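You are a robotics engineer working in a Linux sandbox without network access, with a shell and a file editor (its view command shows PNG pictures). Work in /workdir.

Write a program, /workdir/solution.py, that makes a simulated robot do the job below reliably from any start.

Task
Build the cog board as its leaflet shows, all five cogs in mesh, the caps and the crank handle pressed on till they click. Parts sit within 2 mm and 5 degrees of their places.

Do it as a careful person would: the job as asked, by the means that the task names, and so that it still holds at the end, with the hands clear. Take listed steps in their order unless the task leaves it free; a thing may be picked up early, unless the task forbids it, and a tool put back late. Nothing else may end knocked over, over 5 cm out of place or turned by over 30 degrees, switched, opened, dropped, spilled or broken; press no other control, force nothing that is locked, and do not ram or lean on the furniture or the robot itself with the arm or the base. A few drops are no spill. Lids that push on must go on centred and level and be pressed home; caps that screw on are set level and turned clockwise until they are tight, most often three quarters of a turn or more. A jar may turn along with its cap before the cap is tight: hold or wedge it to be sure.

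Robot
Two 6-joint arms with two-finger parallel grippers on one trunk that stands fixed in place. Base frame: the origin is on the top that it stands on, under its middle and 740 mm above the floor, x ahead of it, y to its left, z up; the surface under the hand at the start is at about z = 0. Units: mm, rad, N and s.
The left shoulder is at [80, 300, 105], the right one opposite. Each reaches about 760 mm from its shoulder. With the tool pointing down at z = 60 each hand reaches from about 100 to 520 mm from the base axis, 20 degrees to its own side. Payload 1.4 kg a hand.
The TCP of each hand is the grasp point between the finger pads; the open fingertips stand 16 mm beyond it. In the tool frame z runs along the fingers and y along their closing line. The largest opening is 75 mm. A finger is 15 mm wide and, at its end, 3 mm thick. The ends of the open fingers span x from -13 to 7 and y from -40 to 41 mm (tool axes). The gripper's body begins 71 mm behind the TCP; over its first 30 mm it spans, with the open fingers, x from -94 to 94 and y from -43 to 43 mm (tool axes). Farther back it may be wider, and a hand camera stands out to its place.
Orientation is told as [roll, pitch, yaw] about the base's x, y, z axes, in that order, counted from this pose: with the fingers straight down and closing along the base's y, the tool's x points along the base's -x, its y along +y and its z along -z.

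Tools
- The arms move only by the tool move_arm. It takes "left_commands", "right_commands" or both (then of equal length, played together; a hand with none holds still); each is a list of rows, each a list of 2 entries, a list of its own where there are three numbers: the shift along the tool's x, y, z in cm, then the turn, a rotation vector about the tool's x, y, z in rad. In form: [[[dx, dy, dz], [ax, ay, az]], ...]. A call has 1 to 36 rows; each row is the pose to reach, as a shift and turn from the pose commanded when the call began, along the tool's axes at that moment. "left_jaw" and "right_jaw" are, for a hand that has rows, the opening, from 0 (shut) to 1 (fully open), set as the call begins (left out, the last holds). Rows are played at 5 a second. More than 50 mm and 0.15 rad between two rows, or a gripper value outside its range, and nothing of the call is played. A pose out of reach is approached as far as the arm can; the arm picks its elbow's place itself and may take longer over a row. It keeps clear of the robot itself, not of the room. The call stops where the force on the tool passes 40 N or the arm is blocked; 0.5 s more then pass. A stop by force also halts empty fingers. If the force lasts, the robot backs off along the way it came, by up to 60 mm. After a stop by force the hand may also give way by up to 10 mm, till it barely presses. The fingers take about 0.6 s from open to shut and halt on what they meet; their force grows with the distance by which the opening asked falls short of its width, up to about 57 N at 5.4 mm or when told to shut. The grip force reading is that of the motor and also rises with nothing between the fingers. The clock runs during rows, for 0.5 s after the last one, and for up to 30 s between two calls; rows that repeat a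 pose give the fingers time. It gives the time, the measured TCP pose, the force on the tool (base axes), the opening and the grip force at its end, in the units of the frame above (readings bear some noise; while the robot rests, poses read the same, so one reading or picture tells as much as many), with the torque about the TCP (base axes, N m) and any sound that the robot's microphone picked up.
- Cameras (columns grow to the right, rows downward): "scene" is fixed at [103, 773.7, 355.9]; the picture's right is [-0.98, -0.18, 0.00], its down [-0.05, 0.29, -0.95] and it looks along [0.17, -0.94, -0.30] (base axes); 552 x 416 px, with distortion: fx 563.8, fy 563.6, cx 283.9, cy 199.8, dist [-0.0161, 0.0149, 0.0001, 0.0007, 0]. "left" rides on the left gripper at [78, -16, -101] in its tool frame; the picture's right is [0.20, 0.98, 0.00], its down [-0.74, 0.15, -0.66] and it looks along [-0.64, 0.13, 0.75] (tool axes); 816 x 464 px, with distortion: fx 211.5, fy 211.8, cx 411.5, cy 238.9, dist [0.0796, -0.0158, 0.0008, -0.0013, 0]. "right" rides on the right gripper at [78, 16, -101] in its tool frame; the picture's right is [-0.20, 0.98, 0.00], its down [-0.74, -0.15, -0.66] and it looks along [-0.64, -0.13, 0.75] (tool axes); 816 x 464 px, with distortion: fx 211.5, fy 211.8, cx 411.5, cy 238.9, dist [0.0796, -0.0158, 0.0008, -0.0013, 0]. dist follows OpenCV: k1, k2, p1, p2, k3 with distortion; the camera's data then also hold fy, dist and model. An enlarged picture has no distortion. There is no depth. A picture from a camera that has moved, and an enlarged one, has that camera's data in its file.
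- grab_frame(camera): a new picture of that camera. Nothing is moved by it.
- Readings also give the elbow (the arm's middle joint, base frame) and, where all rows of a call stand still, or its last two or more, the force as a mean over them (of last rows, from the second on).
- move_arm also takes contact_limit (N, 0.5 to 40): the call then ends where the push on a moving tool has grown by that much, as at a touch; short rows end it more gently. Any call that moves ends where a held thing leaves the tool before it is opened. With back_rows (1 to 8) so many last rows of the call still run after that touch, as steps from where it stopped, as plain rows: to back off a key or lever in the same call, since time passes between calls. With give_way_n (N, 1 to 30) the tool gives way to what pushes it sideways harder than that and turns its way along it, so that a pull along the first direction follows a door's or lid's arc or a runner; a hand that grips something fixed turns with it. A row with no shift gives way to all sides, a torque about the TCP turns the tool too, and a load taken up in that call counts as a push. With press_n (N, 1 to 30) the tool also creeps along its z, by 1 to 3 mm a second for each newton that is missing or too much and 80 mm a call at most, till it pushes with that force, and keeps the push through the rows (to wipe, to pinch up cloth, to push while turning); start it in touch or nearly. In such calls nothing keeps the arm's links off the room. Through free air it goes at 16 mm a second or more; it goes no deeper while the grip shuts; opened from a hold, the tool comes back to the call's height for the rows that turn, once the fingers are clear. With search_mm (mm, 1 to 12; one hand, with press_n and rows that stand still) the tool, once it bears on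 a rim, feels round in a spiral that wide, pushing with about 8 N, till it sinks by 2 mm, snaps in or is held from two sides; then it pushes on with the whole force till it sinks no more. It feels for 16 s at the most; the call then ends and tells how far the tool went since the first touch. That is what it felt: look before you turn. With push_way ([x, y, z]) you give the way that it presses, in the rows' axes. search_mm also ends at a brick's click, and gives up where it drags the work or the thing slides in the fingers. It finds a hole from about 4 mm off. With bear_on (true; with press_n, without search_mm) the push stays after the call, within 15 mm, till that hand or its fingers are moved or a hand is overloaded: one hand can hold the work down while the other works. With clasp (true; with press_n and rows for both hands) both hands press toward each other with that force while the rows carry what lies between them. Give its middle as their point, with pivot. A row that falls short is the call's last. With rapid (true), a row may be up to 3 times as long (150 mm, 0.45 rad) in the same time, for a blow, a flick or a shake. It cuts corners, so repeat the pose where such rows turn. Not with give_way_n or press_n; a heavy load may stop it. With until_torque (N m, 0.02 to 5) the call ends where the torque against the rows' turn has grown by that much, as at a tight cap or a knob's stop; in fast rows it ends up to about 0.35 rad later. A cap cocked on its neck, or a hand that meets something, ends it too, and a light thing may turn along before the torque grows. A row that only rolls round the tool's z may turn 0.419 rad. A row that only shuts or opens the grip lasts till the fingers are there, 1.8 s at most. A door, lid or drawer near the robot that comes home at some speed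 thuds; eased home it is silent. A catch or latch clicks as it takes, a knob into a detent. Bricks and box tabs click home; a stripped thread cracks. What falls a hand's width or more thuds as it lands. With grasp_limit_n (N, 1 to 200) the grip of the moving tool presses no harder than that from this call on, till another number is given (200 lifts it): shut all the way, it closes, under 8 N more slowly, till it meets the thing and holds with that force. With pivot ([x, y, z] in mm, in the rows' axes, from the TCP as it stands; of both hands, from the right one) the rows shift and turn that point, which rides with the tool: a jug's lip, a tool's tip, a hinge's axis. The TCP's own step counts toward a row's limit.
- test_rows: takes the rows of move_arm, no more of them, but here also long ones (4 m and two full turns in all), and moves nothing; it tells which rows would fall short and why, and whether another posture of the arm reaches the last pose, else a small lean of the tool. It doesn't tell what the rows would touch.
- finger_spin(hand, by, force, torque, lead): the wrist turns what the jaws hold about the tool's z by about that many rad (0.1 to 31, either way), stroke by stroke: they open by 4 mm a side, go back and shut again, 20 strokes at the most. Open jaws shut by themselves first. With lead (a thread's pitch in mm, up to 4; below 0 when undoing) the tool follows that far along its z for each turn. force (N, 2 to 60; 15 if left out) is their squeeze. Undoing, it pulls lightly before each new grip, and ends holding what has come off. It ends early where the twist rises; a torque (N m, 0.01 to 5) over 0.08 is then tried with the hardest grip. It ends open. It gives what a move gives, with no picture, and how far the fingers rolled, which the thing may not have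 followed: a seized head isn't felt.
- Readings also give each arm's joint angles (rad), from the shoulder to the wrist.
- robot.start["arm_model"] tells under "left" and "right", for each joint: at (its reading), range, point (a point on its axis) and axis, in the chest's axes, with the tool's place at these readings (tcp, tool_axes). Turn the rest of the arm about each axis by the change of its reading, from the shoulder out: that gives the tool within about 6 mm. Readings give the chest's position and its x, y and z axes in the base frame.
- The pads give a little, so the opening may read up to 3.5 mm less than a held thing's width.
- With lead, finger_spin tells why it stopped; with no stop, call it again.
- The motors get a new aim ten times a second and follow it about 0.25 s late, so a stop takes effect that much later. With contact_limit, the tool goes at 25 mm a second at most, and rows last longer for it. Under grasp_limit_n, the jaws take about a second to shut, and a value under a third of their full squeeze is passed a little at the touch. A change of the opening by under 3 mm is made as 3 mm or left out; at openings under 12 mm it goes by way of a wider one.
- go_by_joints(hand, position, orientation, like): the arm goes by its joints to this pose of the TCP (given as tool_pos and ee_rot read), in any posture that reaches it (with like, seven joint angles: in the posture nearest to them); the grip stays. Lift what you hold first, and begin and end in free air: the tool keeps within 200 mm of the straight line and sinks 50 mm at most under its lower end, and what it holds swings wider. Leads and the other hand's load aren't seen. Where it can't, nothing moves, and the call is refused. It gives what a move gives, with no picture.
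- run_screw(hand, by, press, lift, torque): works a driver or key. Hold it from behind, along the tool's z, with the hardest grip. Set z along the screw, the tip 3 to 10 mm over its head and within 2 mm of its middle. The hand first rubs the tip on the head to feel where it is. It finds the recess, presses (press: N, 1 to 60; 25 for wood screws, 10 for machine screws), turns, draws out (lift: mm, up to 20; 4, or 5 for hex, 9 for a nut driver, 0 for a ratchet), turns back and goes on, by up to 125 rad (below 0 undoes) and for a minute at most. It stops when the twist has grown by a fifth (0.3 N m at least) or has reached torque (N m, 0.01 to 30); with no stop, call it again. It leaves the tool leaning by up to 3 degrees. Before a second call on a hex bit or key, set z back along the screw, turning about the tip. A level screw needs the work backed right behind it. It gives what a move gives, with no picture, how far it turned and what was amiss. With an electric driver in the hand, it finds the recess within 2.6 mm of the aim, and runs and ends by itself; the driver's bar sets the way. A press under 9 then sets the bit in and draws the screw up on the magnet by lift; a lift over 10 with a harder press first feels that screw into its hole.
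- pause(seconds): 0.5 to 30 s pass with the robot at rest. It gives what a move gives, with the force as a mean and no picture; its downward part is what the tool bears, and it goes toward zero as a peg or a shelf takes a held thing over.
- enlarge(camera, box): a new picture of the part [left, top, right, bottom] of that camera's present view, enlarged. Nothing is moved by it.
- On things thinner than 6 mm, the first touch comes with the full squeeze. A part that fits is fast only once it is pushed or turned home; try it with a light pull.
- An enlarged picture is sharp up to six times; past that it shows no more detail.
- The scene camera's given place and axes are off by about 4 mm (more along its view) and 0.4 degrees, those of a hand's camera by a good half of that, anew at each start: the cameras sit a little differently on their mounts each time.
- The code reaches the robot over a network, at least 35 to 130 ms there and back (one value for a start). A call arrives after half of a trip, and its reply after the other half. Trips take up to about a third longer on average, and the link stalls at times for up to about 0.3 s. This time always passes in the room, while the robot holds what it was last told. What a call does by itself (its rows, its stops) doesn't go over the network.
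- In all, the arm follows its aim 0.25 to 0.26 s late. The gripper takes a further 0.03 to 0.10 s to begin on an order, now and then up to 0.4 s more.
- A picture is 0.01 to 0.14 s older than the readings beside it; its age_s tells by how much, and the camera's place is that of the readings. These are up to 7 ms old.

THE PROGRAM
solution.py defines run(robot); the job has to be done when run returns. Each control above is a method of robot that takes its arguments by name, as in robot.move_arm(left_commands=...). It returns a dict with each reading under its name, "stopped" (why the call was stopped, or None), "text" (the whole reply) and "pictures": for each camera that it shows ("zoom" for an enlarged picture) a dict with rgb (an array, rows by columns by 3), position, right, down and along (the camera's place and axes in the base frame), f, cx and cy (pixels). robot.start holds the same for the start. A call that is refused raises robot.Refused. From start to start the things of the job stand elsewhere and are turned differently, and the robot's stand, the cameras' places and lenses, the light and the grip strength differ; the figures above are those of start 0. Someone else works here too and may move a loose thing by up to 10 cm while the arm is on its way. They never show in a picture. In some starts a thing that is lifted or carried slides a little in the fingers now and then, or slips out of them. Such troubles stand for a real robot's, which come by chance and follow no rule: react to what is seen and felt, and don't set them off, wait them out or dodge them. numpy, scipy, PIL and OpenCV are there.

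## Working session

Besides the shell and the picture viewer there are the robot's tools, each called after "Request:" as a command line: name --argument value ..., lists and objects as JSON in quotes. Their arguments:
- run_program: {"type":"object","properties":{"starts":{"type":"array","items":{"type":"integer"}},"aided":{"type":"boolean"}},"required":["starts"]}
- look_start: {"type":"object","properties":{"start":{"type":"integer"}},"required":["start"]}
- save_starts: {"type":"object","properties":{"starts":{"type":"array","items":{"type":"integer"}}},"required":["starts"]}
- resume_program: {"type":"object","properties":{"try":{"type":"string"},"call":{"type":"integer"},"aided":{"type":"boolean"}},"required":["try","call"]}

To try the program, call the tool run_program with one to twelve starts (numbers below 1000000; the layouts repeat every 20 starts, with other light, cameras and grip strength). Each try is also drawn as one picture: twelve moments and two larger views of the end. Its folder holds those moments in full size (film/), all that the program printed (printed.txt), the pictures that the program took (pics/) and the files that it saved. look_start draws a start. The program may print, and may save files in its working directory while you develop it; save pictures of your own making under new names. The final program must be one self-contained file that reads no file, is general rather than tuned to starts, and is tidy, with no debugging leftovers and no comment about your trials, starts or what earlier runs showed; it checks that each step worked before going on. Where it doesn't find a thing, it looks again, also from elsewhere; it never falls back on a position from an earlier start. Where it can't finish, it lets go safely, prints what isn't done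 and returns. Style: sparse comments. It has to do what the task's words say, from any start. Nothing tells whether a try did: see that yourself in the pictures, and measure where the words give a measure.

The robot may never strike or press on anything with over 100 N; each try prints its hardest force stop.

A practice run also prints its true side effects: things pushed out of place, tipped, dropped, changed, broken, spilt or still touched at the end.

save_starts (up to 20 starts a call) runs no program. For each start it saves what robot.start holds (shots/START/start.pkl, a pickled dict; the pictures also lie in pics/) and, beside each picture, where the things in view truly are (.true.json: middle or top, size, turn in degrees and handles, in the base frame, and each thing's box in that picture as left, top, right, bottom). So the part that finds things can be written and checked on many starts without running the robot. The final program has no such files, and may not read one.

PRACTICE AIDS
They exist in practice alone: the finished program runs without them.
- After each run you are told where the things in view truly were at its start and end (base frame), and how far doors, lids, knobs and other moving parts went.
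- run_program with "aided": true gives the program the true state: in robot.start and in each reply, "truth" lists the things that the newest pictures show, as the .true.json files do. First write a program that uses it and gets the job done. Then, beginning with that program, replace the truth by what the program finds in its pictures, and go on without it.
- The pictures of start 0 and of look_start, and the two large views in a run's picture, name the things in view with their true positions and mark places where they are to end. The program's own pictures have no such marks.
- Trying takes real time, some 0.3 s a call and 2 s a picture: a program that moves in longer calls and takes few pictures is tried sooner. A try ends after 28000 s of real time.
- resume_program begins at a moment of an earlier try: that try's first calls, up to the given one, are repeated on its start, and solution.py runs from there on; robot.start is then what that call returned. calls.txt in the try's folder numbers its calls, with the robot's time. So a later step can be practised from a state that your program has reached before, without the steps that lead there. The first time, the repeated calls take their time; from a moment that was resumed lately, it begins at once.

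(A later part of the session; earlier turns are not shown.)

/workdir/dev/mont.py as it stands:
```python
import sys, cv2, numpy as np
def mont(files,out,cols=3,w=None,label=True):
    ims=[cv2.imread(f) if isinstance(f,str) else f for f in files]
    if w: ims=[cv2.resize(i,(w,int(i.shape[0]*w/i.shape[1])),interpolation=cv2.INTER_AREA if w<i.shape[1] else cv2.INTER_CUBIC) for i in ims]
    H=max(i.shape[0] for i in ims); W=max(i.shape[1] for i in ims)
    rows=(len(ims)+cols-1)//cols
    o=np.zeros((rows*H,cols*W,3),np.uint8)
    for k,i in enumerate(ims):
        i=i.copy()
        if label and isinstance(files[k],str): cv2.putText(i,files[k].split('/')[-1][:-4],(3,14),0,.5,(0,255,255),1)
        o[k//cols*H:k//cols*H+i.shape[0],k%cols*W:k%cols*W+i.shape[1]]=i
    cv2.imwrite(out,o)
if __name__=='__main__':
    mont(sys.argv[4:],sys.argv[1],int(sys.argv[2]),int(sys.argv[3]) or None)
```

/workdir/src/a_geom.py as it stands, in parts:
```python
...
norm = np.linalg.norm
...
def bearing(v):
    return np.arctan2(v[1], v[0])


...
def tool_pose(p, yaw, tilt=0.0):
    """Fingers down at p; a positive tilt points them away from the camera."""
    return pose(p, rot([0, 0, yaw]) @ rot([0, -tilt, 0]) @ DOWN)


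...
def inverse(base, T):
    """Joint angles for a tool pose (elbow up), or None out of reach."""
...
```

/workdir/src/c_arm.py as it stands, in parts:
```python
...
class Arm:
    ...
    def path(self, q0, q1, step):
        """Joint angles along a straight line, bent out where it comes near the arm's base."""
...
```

Request:
run_program --starts '[16,10,19]'

```text
start 16: the program ran to its end; ended at 461 s after 379 calls; force stops 0; side effects: none; picture: runs/013_start16/film.png
truly, at the start (base frame, mm): cog board middle [290.0, -80.0, 29.0], turned -90.0 degrees; red cog middle [275.0, 200.0, 17.0], turned 142.0 degrees; yellow cog middle [255.0, -330.0, 17.0], turned -154.0 degrees; blue cog middle [405.0, 195.0, 17.0], turned 68.0 degrees; green cog middle [238.0, -446.0, 17.0], turned -39.0 degrees; orange cog middle [345.0, -340.0, 17.0], turned -6.0 degrees; white peg cap middle [250.0, 287.0, 13.0], turned -90.0 degrees; white peg cap middle [310.0, 287.0, 13.0], turned -90.0 degrees; white peg cap middle [370.0, 287.0, 13.0], turned -90.0 degrees; white peg cap middle [345.0, -430.0, 13.0], turned -90.0 degrees; white peg cap middle [428.0, -335.0, 13.0], turned -90.0 degrees; purple crank handle middle [428.0, -425.0, 27.0], turned -90.0 degrees; big cog tray middle [340.0, 225.0, 6.0], turned -90.0 degrees; small cog tray middle [340.0, -380.0, 6.0], turned -90.0 degrees; cog board leaflet middle [599.0, 26.0, 133.0], turned -87.0 degrees
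truly, at the end (base frame, mm): cog board middle [290.0, -80.0, 29.0], turned -90.0 degrees; red cog middle [281.0, 10.0, 34.0], turned -90.0 degrees; yellow cog middle [310.0, -43.0, 34.0], turned -29.0 degrees; blue cog middle [282.0, -92.0, 34.0], turned 20.0 degrees; green cog middle [314.0, -143.0, 34.0], turned 100.0 degrees; orange cog middle [286.0, -191.0, 34.0], turned 42.0 degrees; white peg cap middle [282.0, -91.0, 57.0], turned 178.0 degrees; white peg cap middle [281.0, 11.0, 57.0], turned -142.0 degrees; white peg cap middle [310.0, -43.0, 57.0], turned -141.0 degrees; white peg cap middle [286.0, -192.0, 57.0], turned -55.0 degrees; white peg cap middle [314.0, -143.0, 57.0], turned -58.0 degrees; purple crank handle middle [281.0, -16.0, 56.0], turned 88.0 degrees; small cog tray middle [340.0, -380.0, 6.0], turned -90.0 degrees; big cog tray middle [340.0, 225.0, 6.0], turned -90.0 degrees
the cap is not between the fingers
The cog board is built.
calls 379 cpu 20

start 10: the program ran to its end; ended at 215 s after 170 calls; force stops 0; side effects: none; picture: runs/013_start10/film.png
truly, at the start (base frame, mm): cog board middle [290.0, 20.0, 29.0], turned -90.0 degrees; red cog middle [275.0, 300.0, 17.0], turned 142.0 degrees; yellow cog middle [138.0, -244.0, 13.0], turned 91.0 degrees; blue cog middle [405.0, 295.0, 17.0], turned 68.0 degrees; orange cog middle [355.0, -265.0, 17.0], turned -6.0 degrees; white peg cap middle [250.0, 387.0, 13.0], turned -90.0 degrees; white peg cap middle [310.0, 387.0, 13.0], turned -90.0 degrees; white peg cap middle [370.0, 387.0, 13.0], turned -90.0 degrees; white peg cap middle [355.0, -355.0, 13.0], turned -90.0 degrees; white peg cap middle [438.0, -260.0, 13.0], turned -90.0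 degrees; purple crank handle middle [438.0, -350.0, 27.0], turned -90.0 degrees; small cog tray middle [350.0, -305.0, 6.0], turned -90.0 degrees; big cog tray middle [340.0, 325.0, 6.0], turned -90.0 degrees; cog board leaflet middle [588.0, 153.0, 133.0], turned -91.0 degrees
truly, at the end (base frame, mm): cog board middle [290.0, 20.0, 29.0], turned -90.0 degrees; red cog middle [281.0, 111.0, 34.0], turned -90.0 degrees; yellow cog middle [138.0, -244.0, 13.0], turned 91.0 degrees; blue cog middle [405.0, 295.0, 17.0], turned 68.0 degrees; green cog middle [254.0, -288.0, 17.0], turned 85.0 degrees; orange cog middle [355.0, -265.0, 17.0], turned -6.0 degrees; white peg cap middle [250.0, 387.0, 13.0], turned -90.0 degrees; white peg cap middle [310.0, 387.0, 13.0], turned -90.0 degrees; white peg cap middle [370.0, 387.0, 13.0], turned -90.0 degrees; white peg cap middle [355.0, -355.0, 13.0], turned -90.0 degrees; white peg cap middle [438.0, -260.0, 13.0], turned -90.0 degrees; purple crank handle middle [438.0, -350.0, 27.0], turned -90.0 degrees; big cog tray middle [340.0, 325.0, 6.0], turned -90.0 degrees; small cog tray middle [350.0, -305.0, 6.0], turned -90.0 degrees; cog board leaflet middle [588.0, 153.0, 133.0], turned -91.0 degrees
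the left arm fell short of its aim
the left arm fell short of its aim
the left arm fell short of its aim
the left arm fell short of its aim
the left arm fell short of its aim
the left arm fell short of its aim
the left arm fell short of its aim
the left arm fell short of its aim
Not done: yellow cog, blue cog, green cog, orange cog, cap over the red cog, cap over the yellow cog, cap over the blue cog, cap over the green cog, cap over the orange cog, handle
calls 170 cpu 11

start 19: the program ran to its end; ended at 447 s after 346 calls; force stops 0; side effects: none; picture: runs/013_start19/film.png
truly, at the start (base frame, mm): cog board middle [290.0, -230.0, 29.0], turned -90.0 degrees; red cog middle [275.0, 50.0, 17.0], turned 142.0 degrees; yellow cog middle [163.0, -495.0, 13.0], turned 155.0 degrees; blue cog middle [405.0, 45.0, 17.0], turned 68.0 degrees; green cog middle [49.0, -479.0, 13.0], turned -140.0 degrees; orange cog middle [364.0, -499.0, 17.0], turned 3.0 degrees; white peg cap middle [250.0, 137.0, 13.0], turned -90.0 degrees; white peg cap middle [310.0, 137.0, 13.0], turned -90.0 degrees; white peg cap middle [370.0, 137.0, 13.0], turned -90.0 degrees; white peg cap middle [378.0, -588.0, 13.0], turned -81.0 degrees; white peg cap middle [445.0, -481.0, 13.0], turned -81.0 degrees; purple crank handle middle [459.0, -570.0, 27.0], turned -81.0 degrees; small cog tray middle [365.0, -539.0, 6.0], turned -81.0 degrees; big cog tray middle [340.0, 75.0, 6.0], turned -90.0 degrees; cog board leaflet middle [595.0, -58.0, 133.0], turned -89.0 degrees
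truly, at the end (base frame, mm): cog board middle [290.0, -230.0, 29.0], turned -90.0 degrees; red cog middle [281.0, -140.0, 34.0], turned -90.0 degrees; yellow cog middle [309.0, -193.0, 34.0], turned 151.0 degrees; blue cog middle [281.0, -242.0, 34.0], turned 46.0 degrees; green cog middle [314.0, -293.0, 34.0], turned -78.0 degrees; orange cog middle [286.0, -342.0, 34.0], turned 40.0 degrees; white peg cap middle [310.0, -193.0, 57.0], turned -130.0 degrees; white peg cap middle [281.0, -139.0, 57.0], turned -117.0 degrees; white peg cap middle [282.0, -241.0, 57.0], turned -147.0 degrees; white peg cap middle [286.0, -342.0, 57.0], turned -51.0 degrees; white peg cap middle [314.0, -293.0, 57.0], turned -1.0 degrees; purple crank handle middle [281.0, -166.0, 56.0], turned 67.0 degrees; small cog tray middle [365.0, -539.0, 6.0], turned -81.0 degrees; big cog tray middle [340.0, 75.0, 6.0], turned -90.0 degrees
the yellow cog does not go down its peg
The cog board is built.
calls 346 cpu 20
```

```bash
cd /workdir && cut -c1-220 runs/013_start10/log.txt | grep -v "^.*\] board" | sed -n '1,75p'; echo; grep -n -B14 -A3 "SETBACK" runs/013_start19/log.txt | cut -c1-200; echo;  grep -n -B8 -A6 "SETBACK" runs/013_start16/log.txt | cut -c1-200; ls runs/013_start10 | head -30
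```

```text
[5 6s] mount left 0.90 [91] [ 4.1  -0.65 -2.59  0.    0.   -0.  ]
[7 8s] mount left 0.99 [405] [ 4.23 -0.02 -2.46  0.    0.    0.  ]
[14 18s] mount right 0.94 [104] [-2.23 -0.37  0.02  0.    0.   -0.  ]
[16 19s] mount right 0.99 [402] [-2.13 -0.64  0.09  0.   -0.   -0.  ]
[36 48s] pegs [  -9.14   90.89   19.59   37.17   -8.43  -11.31   23.85  -62.95   -4.13 -111.56] [60.92 56.   60.89 56.08] [3 4 4 4 3]
[54 89s] things red 1.09 275 299 | blu 1.09 405 295 | whi 1.12 371 388 | gre 1.03 253 -288 | ora 0.99 356 -263 | whi 1.09 249 388 | whi 1.10 311 390 | whi 1.10 361 -357 | whi 1.07 439 -264 | pur 1.07 440 -348 | yel 0.76 
[54 89s] ===== red cog
[54 89s] route red cog 1.2 left 30 0.15 [275.81 299.31   2.  ]
[57 93s] measure red cog 0.99 [613] [275.7  300.24   3.91] lean 0.1 [0.02 0.05 0.13]
[57 93s] pin 6 [-0.46 -0.46  1.  ]
[57 93s] route red cog 1.9 left 270 0.00 [275.7  300.24   3.91]
[60 99s] measure red cog 0.98 [624] [275.24 299.99   3.57] lean 0.2 [0.02 0.05 0.14]
[60 99s] pin 6 [-0.5 -0.5  1. ]
[62 102s] measure red cog 0.99 [508] [276.95 299.22   3.97] lean 0.3 [0.03 0.03 0.11]
[66 106s] grip red cog 20.70 [-0.65 -0.03 28.63]
[69 112s] load red cog 0.98 [360] surprise 0.9 [-0.83  0.33  0.13 -0.07  0.02 -0.16] [0.03 0.04 0.13]
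[69 112s] miss [-3.23  3.83 21.45]
[72 114s] load red cog 0.96 [392] surprise 0.7 [ 0.   -0.03  0.09  0.18  0.13  0.05] [0.03 0.04 0.12]
[72 114s] miss [-1.61 -0.37  0.37]
[74 116s] settled [-8.11 89.5  67.74] peg [-8.97 91.1 ]
[75 117s] dipped -0.1 [-0.7  0.8 -0.4]
[75 117s] engaged [-9.39 90.71 54.59]
[76 119s] lower 45.6 0.00 [-9.1  90.61 47.61] lean 0.1 [ 0.4 -1.1  1.3]
[77 120s] lower 38.6 0.00 [-9.58 91.25 39.74] lean 0.2 [0.6 0.3 0.8]
[78 121s] lower 30.7 0.00 [-8.94 90.94 31.91] lean 0.3 [0.2 0.8 0.8]
[79 123s] lower 22.9 0.00 [-8.64 90.85 23.54] lean 0.3 [-0.2  0.   0.3]
[80 124s] lower 18.5 0.00 [-8.65 90.87 21.35] lean 0.3 [0.5 0.8 3. ]
[85 128s] measure red cog 0.91 [656] [281.02 110.24  20.72] lean 0.1 [0.03 0.05 0.15]
[85 128s] pin 0 [-0.5 -0.5  2. ]
[85 128s] seat red cog [ 0.34 -0.16 -0.29] lean 0.1 turn 0.0
[85 128s] ===== yellow cog
[91 128s] route yellow cog 3.2 left 285 0.42 [ 138.15 -238.49    2.  ]
[94 135s] measure yellow cog 0.96 [366] [ 137.25 -242.84   -0.38] lean 0.1 [0.04 0.12 0.2 ]
[95 136s] REPLY None ['left hand out of reach, approached as far as the arm can: row 2 (row 2: the arm would meet the other arm; short by 19.0 mm and 0.035 rad)'] 35.70
[95 136s] SETBACK the left arm fell short of its aim
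[99 143s] REPLY None ['the right upper arm leant on something, up to 11 N'] 74.70
[104 143s] route yellow cog 3.3 left 285 0.42 [ 137.25 -242.84   -0.38]
[105 146s] REPLY None ['left hand out of reach, approached as far as the arm can: row 11 (row 11: the arm would meet the other arm; short by 30.0 mm and 0.035 rad)'] 35.70
[105 146s] SETBACK the left arm fell short of its aim
[114 152s] route yellow cog 3.3 left 285 0.42 [ 137.25 -242.84   -0.38]
[115 156s] REPLY None ['left hand out of reach, approached as far as the arm can: row 10 (row 10: the arm would meet the other arm; short by 7.0 mm and 0.017 rad)'] 35.70
[115 156s] SETBACK the left arm fell short of its aim
[124 162s] route yellow cog 3.3 left 285 0.42 [ 137.25 -242.84   -0.38]
[125 165s] REPLY None ['left hand out of reach, approached as far as the arm can: row 11 (row 11: the arm would meet the other arm; short by 30.0 mm and 0.035 rad)'] 35.70
[125 165s] SETBACK the left arm fell short of its aim
[134 172s] route yellow cog 3.3 left 285 0.42 [ 137.25 -242.84   -0.38]
[135 175s] REPLY None ['left hand out of reach, approached as far as the arm can: row 11 (row 11: the arm would meet the other arm; short by 30.0 mm and 0.035 rad)'] 35.70
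[135 175s] SETBACK the left arm fell short of its aim
[144 181s] route yellow cog 3.3 left 285 0.42 [ 137.25 -242.84   -0.38]
[145 184s] REPLY None ['left hand out of reach, approached as far as the arm can: row 10 (row 10: the arm would meet the other arm; short by 4.0 mm and 0.0 rad)'] 35.70
[145 184s] SETBACK the left arm fell short of its aim
[154 191s] route yellow cog 3.3 left 285 0.42 [ 137.25 -242.84   -0.38]
[155 194s] REPLY None ['left hand out of reach, approached as far as the arm can: row 10 (row 10: the arm would meet the other arm; short by 3.0 mm and 0.0 rad)'] 35.70
[155 194s] SETBACK the left arm fell short of its aim
[164 200s] route yellow cog 3.3 left 285 0.42 [ 137.25 -242.84   -0.38]
[165 203s] REPLY None ['left hand out of reach, approached as far as the arm can: row 11 (row 11: the arm would meet the other arm; short by 29.0 mm and 0.035 rad)'] 35.70
[165 203s] SETBACK the left arm fell short of its aim

60-[80 120s] load yellow cog 0.97 [235] surprise 0.2 [ 0.03  0.01 -0.07 -0.07 -0.07  0.02] [0.05 0.07 0.21]
61-[80 120s] board right True [455  15 100] [455  15 107] doubt 1.1 surprise 2.2 [0.03 0.07 0.07]
62-[80 120s] measure red cog 0.91 [476] [ 278.91 -143.93   20.59] lean 0.3 [0.05 0.09 0.19]
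63-[80 120s] pin 0 [-0.5 -0.5  2. ]
64-[80 120s] seat red cog [-0.21 -0.75 -0.42] lean 0.3 turn 0.2
65-[80 120s] miss [-0.11  0.77 -0.79]
66-[81 121s] settled [21.16 38.3  65.47] peg [19.69 37.16]
67-[82 122s] dipped -2.9 [-0.5 -1.   0.9]
68-[82 122s] engaged [19.39 37.8  54.5 ]
69-[83 124s] lower 45.5 0.00 [19.7  37.85 46.69] lean 0.2 [-0.4 -0.5  2.1]
70-[84 125s] lower 37.7 0.00 [19.89 37.51 38.86] lean 0.1 [ 0.3 -0.6  2.8]
71-[85 127s] lower 29.9 0.00 [19.85 37.67 37.71] lean 0.1 [ 1.6 -1.5 10.5]
72-[86 128s] lower 28.7 0.00 [19.88 37.67 37.31] lean 0.1 [ 1.1 -1.8  8.8]
73-[87 130s] lower 28.3 0.00 [19.95 37.69 37.17] lean 0.1 [ 1.5 -2.4  8.6]
74:[87 130s] SETBACK the yellow cog does not go down its peg
75-[94 140s] load yellow cog 0.25 [200] surprise 1.3 [-0.37  0.3   1.2   0.06 -0.3   0.54] [0.14 0.19 0.7 ]
76-[94 140s] load yellow cog 0.97 [225] surprise 2.8 [-0.72 -0.03  0.08 -0.43 -7.2  12.45] [0.05 0.08 0.27]
77-[94 140s] board right True [463   7  70] [463   7  79] doubt 2.0 surprise 0.8 [0.03 0.08 0.08]

238-[301 364s] press 6 [ 23.47 -63.11  49.16] [-0.2  0.1  4.4] []
239-[302 366s] press 10 [ 23.11 -63.35  48.58] [ 0.1 -0.1  9.7] []
240-[303 367s] REPLY None ['heard: snap'] 18.80
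241-[303 367s] press 13 [ 22.76 -63.2   47.29] [-0.2  0.9 11.9] ['heard: snap']
242-[306 371s] ===== cap over the orange cog
243-[306 371s] route cap 1.1 right 330 0.00 [ 345.86 -432.13    2.  ]
244-[309 374s] measure cap 0.96 [128] [ 345.41 -428.4     5.83] lean 0.2 [0.07 0.27 0.63]
245-[311 377s] measure cap 0.00 [174] [ 345.41 -428.4     5.83] lean 0.2 [1.5 1.5 1.5]
246:[311 377s] SETBACK the cap is not between the fingers
247-[315 383s] route cap 1.1 right 330 0.00 [ 345.41 -428.4     5.83]
248-[318 385s] measure cap 0.97 [147] [ 372.25 -363.28    5.67] lean 0.3 [0.17 0.28 0.51]
249-[318 385s] route cap 1.1 right 345 0.00 [ 372.25 -363.28    5.67]
250-[321 387s] measure cap 0.96 [125] [ 371.87 -363.8     5.78] lean 0.1 [0.07 0.26 0.64]
251-[323 389s] measure cap 0.93 [176] [ 371.94 -364.38    5.2 ] lean 0.2 [0.05 0.07 0.32]
252-[327 394s] grip cap 18.50 [ 0.24  0.06 18.84]
calls.txt
d005_01_mount.jpg
d007_02_mount.jpg
d014_03_mount.jpg
d016_04_mount.jpg
d019_05_noboard.jpg
d036_06_pegs.jpg
d036_07_pegs.jpg
d036_08_pegs.jpg
d036_09_pegs.jpg
d039_10_noboard.jpg
d048_11_noboard.jpg
d057_12_red.jpg
d060_13_red.jpg
d062_14_red.jpg
d069_15_load.jpg
d072_16_load.jpg
d085_17_red.jpg
d094_18_yellow.jpg
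film
film.png
fits.pkl
log.txt
pics
printed.txt
rec.pkl
solution.py
```

```bash
cd /workdir && sed -n '42,100p' runs/013_start19/log.txt | cut -c1-200 | grep -v "\] board\|\] pin"; ls runs/013_start19 | grep "^d0[6-9]"; python3 dev/mont.py /tmp/m.png 2 1500 runs/013_start19/d080*load.jpg runs/013_start19/d094*load.jpg runs/013_start19/d077*load.jpg runs/013_start19/d097*load.jpg
```

```text
[60 93s] lower 36.3 0.00 [-9.33 91.86 36.57] lean 0.3 [ 1.1 -0.3  1.5]
[61 94s] lower 27.6 0.00 [-9.4  91.67 28.08] lean 0.2 [-0.1  0.2  1.5]
[62 96s] lower 19.1 0.00 [-9.24 91.73 20.61] lean 0.3 [-0.1 -0.9  3.7]
[67 100s] measure red cog 0.88 [648] [ 278.89 -143.35   20.37] lean 0.4 [0.03 0.06 0.15]
[67 100s] seat red cog [-0.13 -0.21 -0.64] lean 0.4 turn -0.2
[67 100s] ===== yellow cog
[67 100s] route yellow cog 1.5 right 300 0.00 [ 160.9  -498.18    2.  ]
[70 108s] measure yellow cog 0.95 [402] [ 160.59 -501.65    1.83] lean 0.3 [0.04 0.11 0.27]
[72 110s] measure yellow cog 0.97 [410] [ 160.16 -501.68    2.  ] lean 0.6 [0.03 0.04 0.17]
[74 113s] grip yellow cog 20.40 [-0.    0.37 29.71]
[77 117s] load yellow cog 0.98 [201] surprise 0.4 [ 0.13 -0.34  0.3  -0.03 -0.14  0.47] [0.06 0.08 0.24]
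[77 117s] measure red cog 0.94 [447] [ 279.03 -143.9    20.53] lean 0.3 [0.06 0.11 0.21]
[77 117s] seat red cog [-0.28 -0.82 -0.47] lean 0.2 turn -0.0
[77 117s] miss [-0.33  0.8  21.13]
[80 120s] load yellow cog 0.97 [235] surprise 0.2 [ 0.03  0.01 -0.07 -0.07 -0.07  0.02] [0.05 0.07 0.21]
[80 120s] measure red cog 0.91 [476] [ 278.91 -143.93   20.59] lean 0.3 [0.05 0.09 0.19]
[80 120s] seat red cog [-0.21 -0.75 -0.42] lean 0.3 turn 0.2
[80 120s] miss [-0.11  0.77 -0.79]
[81 121s] settled [21.16 38.3  65.47] peg [19.69 37.16]
[82 122s] dipped -2.9 [-0.5 -1.   0.9]
[82 122s] engaged [19.39 37.8  54.5 ]
[83 124s] lower 45.5 0.00 [19.7  37.85 46.69] lean 0.2 [-0.4 -0.5  2.1]
[84 125s] lower 37.7 0.00 [19.89 37.51 38.86] lean 0.1 [ 0.3 -0.6  2.8]
[85 127s] lower 29.9 0.00 [19.85 37.67 37.71] lean 0.1 [ 1.6 -1.5 10.5]
[86 128s] lower 28.7 0.00 [19.88 37.67 37.31] lean 0.1 [ 1.1 -1.8  8.8]
[87 130s] lower 28.3 0.00 [19.95 37.69 37.17] lean 0.1 [ 1.5 -2.4  8.6]
[87 130s] SETBACK the yellow cog does not go down its peg
[94 140s] load yellow cog 0.25 [200] surprise 1.3 [-0.37  0.3   1.2   0.06 -0.3   0.54] [0.14 0.19 0.7 ]
[94 140s] load yellow cog 0.97 [225] surprise 2.8 [-0.72 -0.03  0.08 -0.43 -7.2  12.45] [0.05 0.08 0.27]
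[94 140s] measure red cog 0.93 [424] [ 279.07 -143.89   20.58] lean 0.2 [0.06 0.12 0.21]
[94 140s] seat red cog [-0.26 -0.83 -0.42] lean 0.3 turn -0.1
[94 140s] miss [-0.87 -2.11 21.72]
[97 143s] load yellow cog 0.98 [258] surprise 0.6 [ 0.04  0.08 -0.04 -0.28  0.05 -0.11] [0.04 0.07 0.23]
[97 143s] measure red cog 0.97 [486] [ 279.17 -143.81   20.98] lean 0.2 [0.07 0.09 0.2 ]
[97 143s] seat red cog [-0.25 -0.56 -0.03] lean 0.2 turn 0.1
[97 143s] miss [0.02 0.08 0.14]
[97 143s] settled [21.35 37.58 66.08] peg [19.71 37.15]
[98 145s] dipped -5.8 [-1.4 -0.2  0.4]
[98 145s] engaged [18.9  37.07 54.2 ]
[99 147s] lower 45.2 0.00 [18.93 37.05 44.43] lean 0.2 [ 1.9 -0.4 -0.1]
[100 148s] lower 35.4 0.00 [19.15 37.24 36.02] lean 0.1 [-0.5  0.6  2.1]
[101 150s] lower 27.0 0.00 [19.52 37.29 27.76] lean 0.1 [0.2 0.6 2.3]
[102 151s] lower 18.8 0.00 [19.43 37.25 20.54] lean 0.2 [ 0.1 -0.7  3.1]
[107 155s] measure yellow cog 0.89 [330] [ 306.85 -197.14   20.01] lean 0.5 [0.05 0.13 0.38]
[107 155s] seat yellow cog [-0.19 -0.09 -0.99] lean 0.5 turn 0.2
[107 155s] ===== blue cog
[107 155s] route blue cog 1.9 right 45 0.30 [407.69  40.97   2.  ]
[110 160s] measure blue cog 0.97 [543] [401.79  38.71  -0.71] lean 0.7 [0.03 0.08 0.14]
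d067_16_red.jpg
d070_17_yellow.jpg
d072_18_yellow.jpg
d077_19_load.jpg
d077_20_red.jpg
d080_21_load.jpg
d080_22_red.jpg
d094_23_load.jpg
d094_24_red.jpg
d097_25_load.jpg
d097_26_red.jpg
```

View /tmp/m.png

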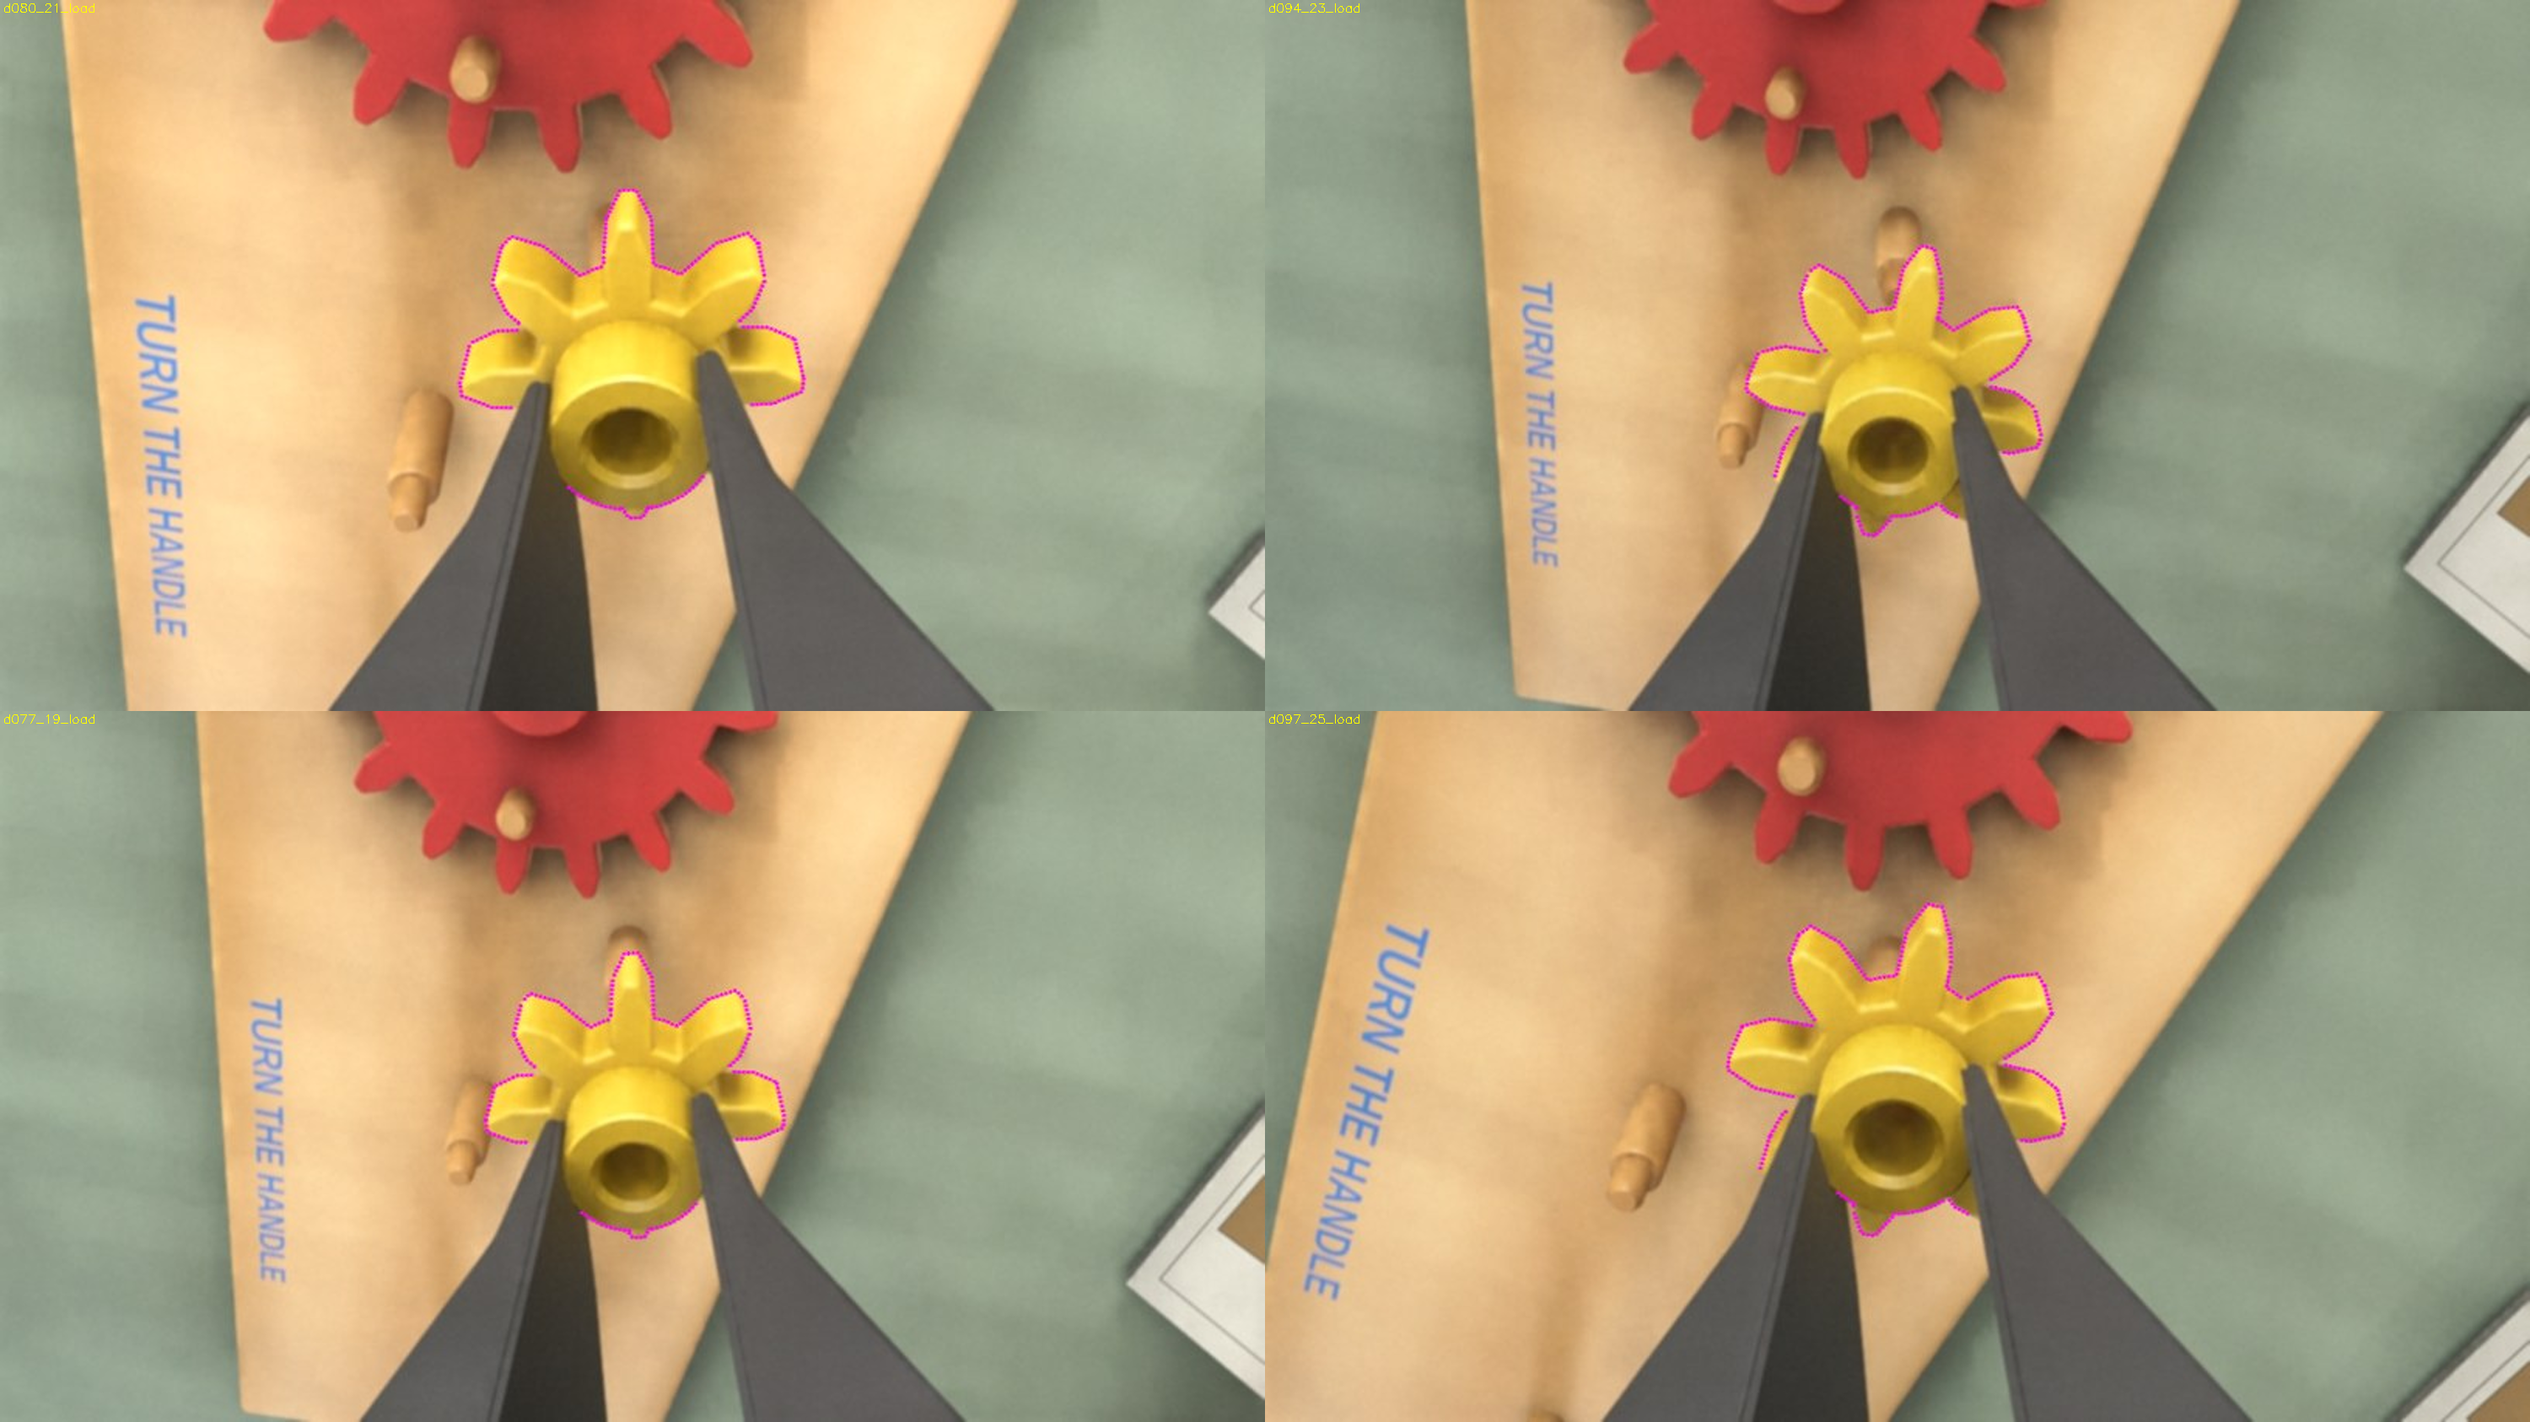

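```bash
cd /workdir/dev && cat > /tmp/l.py <<'EOF'
import sys; sys.path.insert(0,'/workdir/dev')
from lib import *
for s in range(20):
    th={}
    for f in glob.glob('/workdir/shots/%d/**/*.true.json'%s,recursive=True):
        j=json.load(open(f)); j=j if isinstance(j,list) else j.get('things',j)
        for t in j: th[t['name'] if 'cap' not in t['name'] else t['name']+str(t.get('middle'))]=t
    o='%2d board %s '%(s,np.round(th['cog board']['middle'][:2]))
    for k in ('yellow cog','green cog','purple crank handle'):
        if k in th:
            p=np.array(th[k]['middle'][:2])-[60,-300]; o+=' %s r%3.0f b%4.0f'%(k[:3],norm(p),np.degrees(bearing(p)))
        else: o+=' %s ?'%k[:3]
    print(o)
for tilt in (0,-0.2,-0.35,-0.5):
    print(tilt, inverse(np.array([60,-300,105.]),tool_pose([265,-300,140],0,tilt)))
EOF
python3 /tmp/l.py; grep things ../runs/013_*/log.txt | cut -c1-330
```

```text
../runs/013_start10/log.txt:[54 89s] things red 1.09 275 299 | blu 1.09 405 295 | whi 1.12 371 388 | gre 1.03 253 -288 | ora 0.99 356 -263 | whi 1.09 249 388 | whi 1.10 311 390 | whi 1.10 361 -357 | whi 1.07 439 -264 | pur 1.07 440 -348 | yel 0.76 138 -238
../runs/013_start16/log.txt:[36 49s] things red 1.10 274 199 | blu 1.06 404 194 | whi 1.08 249 286 | whi 1.01 311 286 | whi 0.94 368 294 | yel 1.04 257 -329 | pur 1.04 432 -424 | ora 1.01 347 -337 | whi 1.07 349 -430 | whi 0.86 436 -335 | whi 0.57 529 -174 | gre 0.91 238 -446
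../runs/013_start19/log.txt:[39 58s] things red 1.08 275 45 | whi 1.12 252 132 | whi 1.11 372 132 | pur 0.90 456 -575 | blu 0.91 406 40 | whi 1.02 311 133 | whi 0.62 441 519 | whi 0.80 163 626 | ora 0.74 360 -505 | whi 0.92 377 -596 | whi 0.97 447 -489 | yel 0.91 160 -498 | gre 0.88 47 -483Traceback (most recent call last):
  File "/tmp/l.py", line 8, in <module>
    o='%2d board %s '%(s,np.round(th['cog board']['middle'][:2]))
                                  ~~~~~~~~~~~~~~~^^^^^^^^^^
KeyError: 'middle'
```

```bash
cd /workdir/dev && ls ../shots/3 ../shots/3/pics; head -c 700 ../shots/3/pics/*scene*.true.json; ls ../runs/013_start19/pics | head -20
```

```text
../shots/3:
pics
start.pkl

../shots/3/pics:
000_left.json
000_left.png
000_left.true.json
000_right.json
000_right.png
000_right.true.json
000_scene.json
000_scene.png
000_scene.true.json
{"time_s": 0.0, "things": [{"name": "cog board", "centre": [290.0, 120.0, 29.0], "size": [330.0, 150.0, 58.0], "yaw": -90.0, "tilt": 0, "foot_top_z": [0.0, 58.0], "box": [260, 183, 327, 232]}, {"name": "red cog", "centre": [275.0, 400.0, 17.0], "size": [89.0, 89.0, 26.0], "yaw": 142.0, "tilt": 0, "foot_top_z": [4.0, 30.0], "box": [254, 170, 274, 182]}, {"name": "yellow cog", "centre": [254.0, -150.0, 17.0], "size": [49.0, 49.0, 26.0], "yaw": -151.0, "tilt": 0, "foot_top_z": [4.0, 30.0], "box": [307, 241, 320, 252]}, {"name": "blue cog", "centre": [405.0, 395.0, 17.0], "size": [79.0, 78.0, 26.0], "yaw": 68.0, "tilt": 0, "foot_top_z": [4.0, 30.0], "box": [282, 166, 300, 176]}, {"name": "green 000_left.json
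000_left.png
000_right.json
000_right.png
000_scene.json
000_scene.png
006_left.json
006_left.png
008_zoom.json
008_zoom.png
011_left.json
011_left.png
013_left.json
013_left.png
016_left.json
016_left.png
017_right.json
017_right.png
019_zoom.json
019_zoom.png
```

```bash
cd /workdir/dev && sed -i "s/'middle'/'centre'/g" /tmp/l.py && python3 /tmp/l.py; python3 mont.py /tmp/m.png 2 700 ../runs/013_start19/pics/011_left.png ../runs/013_start19/pics/013_left.png ../runs/013_start19/pics/016_left.png ../runs/013_start19/pics/000_scene.png
```

```text
 0 board [ 290. -130.]  yel r211 b -22 gre r143 b -74 pur r407 b -25
 1 board [240.  20.]  yel r149 b  14 gre r170 b -18 pur r331 b  -6
 2 board [ 290. -130.]  yel r264 b -41 gre r138 b -50 pur r425 b -26
 3 board [290. 120.]  yel r245 b  38 gre r218 b  11 pur r376 b  10
 4 board [ 290. -230.]  yel r368 b -54 gre r211 b -77 pur r470 b -34
 5 board [ 290. -130.]  yel r136 b -65 gre r251 b -60 pur r428 b -28
 6 board [290. -30.]  yel r202 b   5 gre r122 b -27 pur r386 b -10
 7 board [ 290. -130.]  yel r194 b -70 gre r286 b -41 pur r430 b -27
 8 board [240.  70.]  yel r194 b  34 gre r158 b   7 pur r324 b  -1
 9 board [290. -30.]  yel r100 b -19 gre r223 b -20 pur r387 b -13
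10 board [290.  20.]  yel r 96 b  36 gre ? pur r381 b  -8
11 board [290. -30.]  yel r114 b -26 gre r220 b   1 pur r399 b -12
12 board [ 290. -130.]  yel r124 b -57 gre r277 b -40 pur r429 b -28
13 board [290. -30.]  yel r128 b  -4 gre r217 b -14 pur r383 b  -9
14 board [290. -30.]  yel r218 b   2 gre r107 b  -5 pur r405 b -11
15 board [290.  20.]  yel r225 b  -9 gre r103 b  21 pur r391 b  -3
16 board [290. -80.]  yel r197 b  -9 gre r230 b -39 pur r389 b -19
17 board [290.  20.]  yel r105 b  30 gre r206 b  -5 pur r392 b  -7
18 board [240.  20.]  yel r160 b  20 gre r175 b -16 pur r325 b  -7
19 board [ 290. -230.]  yel r221 b -62 gre r179 b -94 pur r482 b -34
0 [ 0.   -0.09  1.85  1.38 -0.    0.  ]
-0.2 [ 0.    0.09  1.73  1.53 -0.    0.  ]
-0.35 [ 0.    0.22  1.64  1.63 -0.    0.  ]
-0.5 [ 0.    0.34  1.57  1.73 -0.    0.  ]
```

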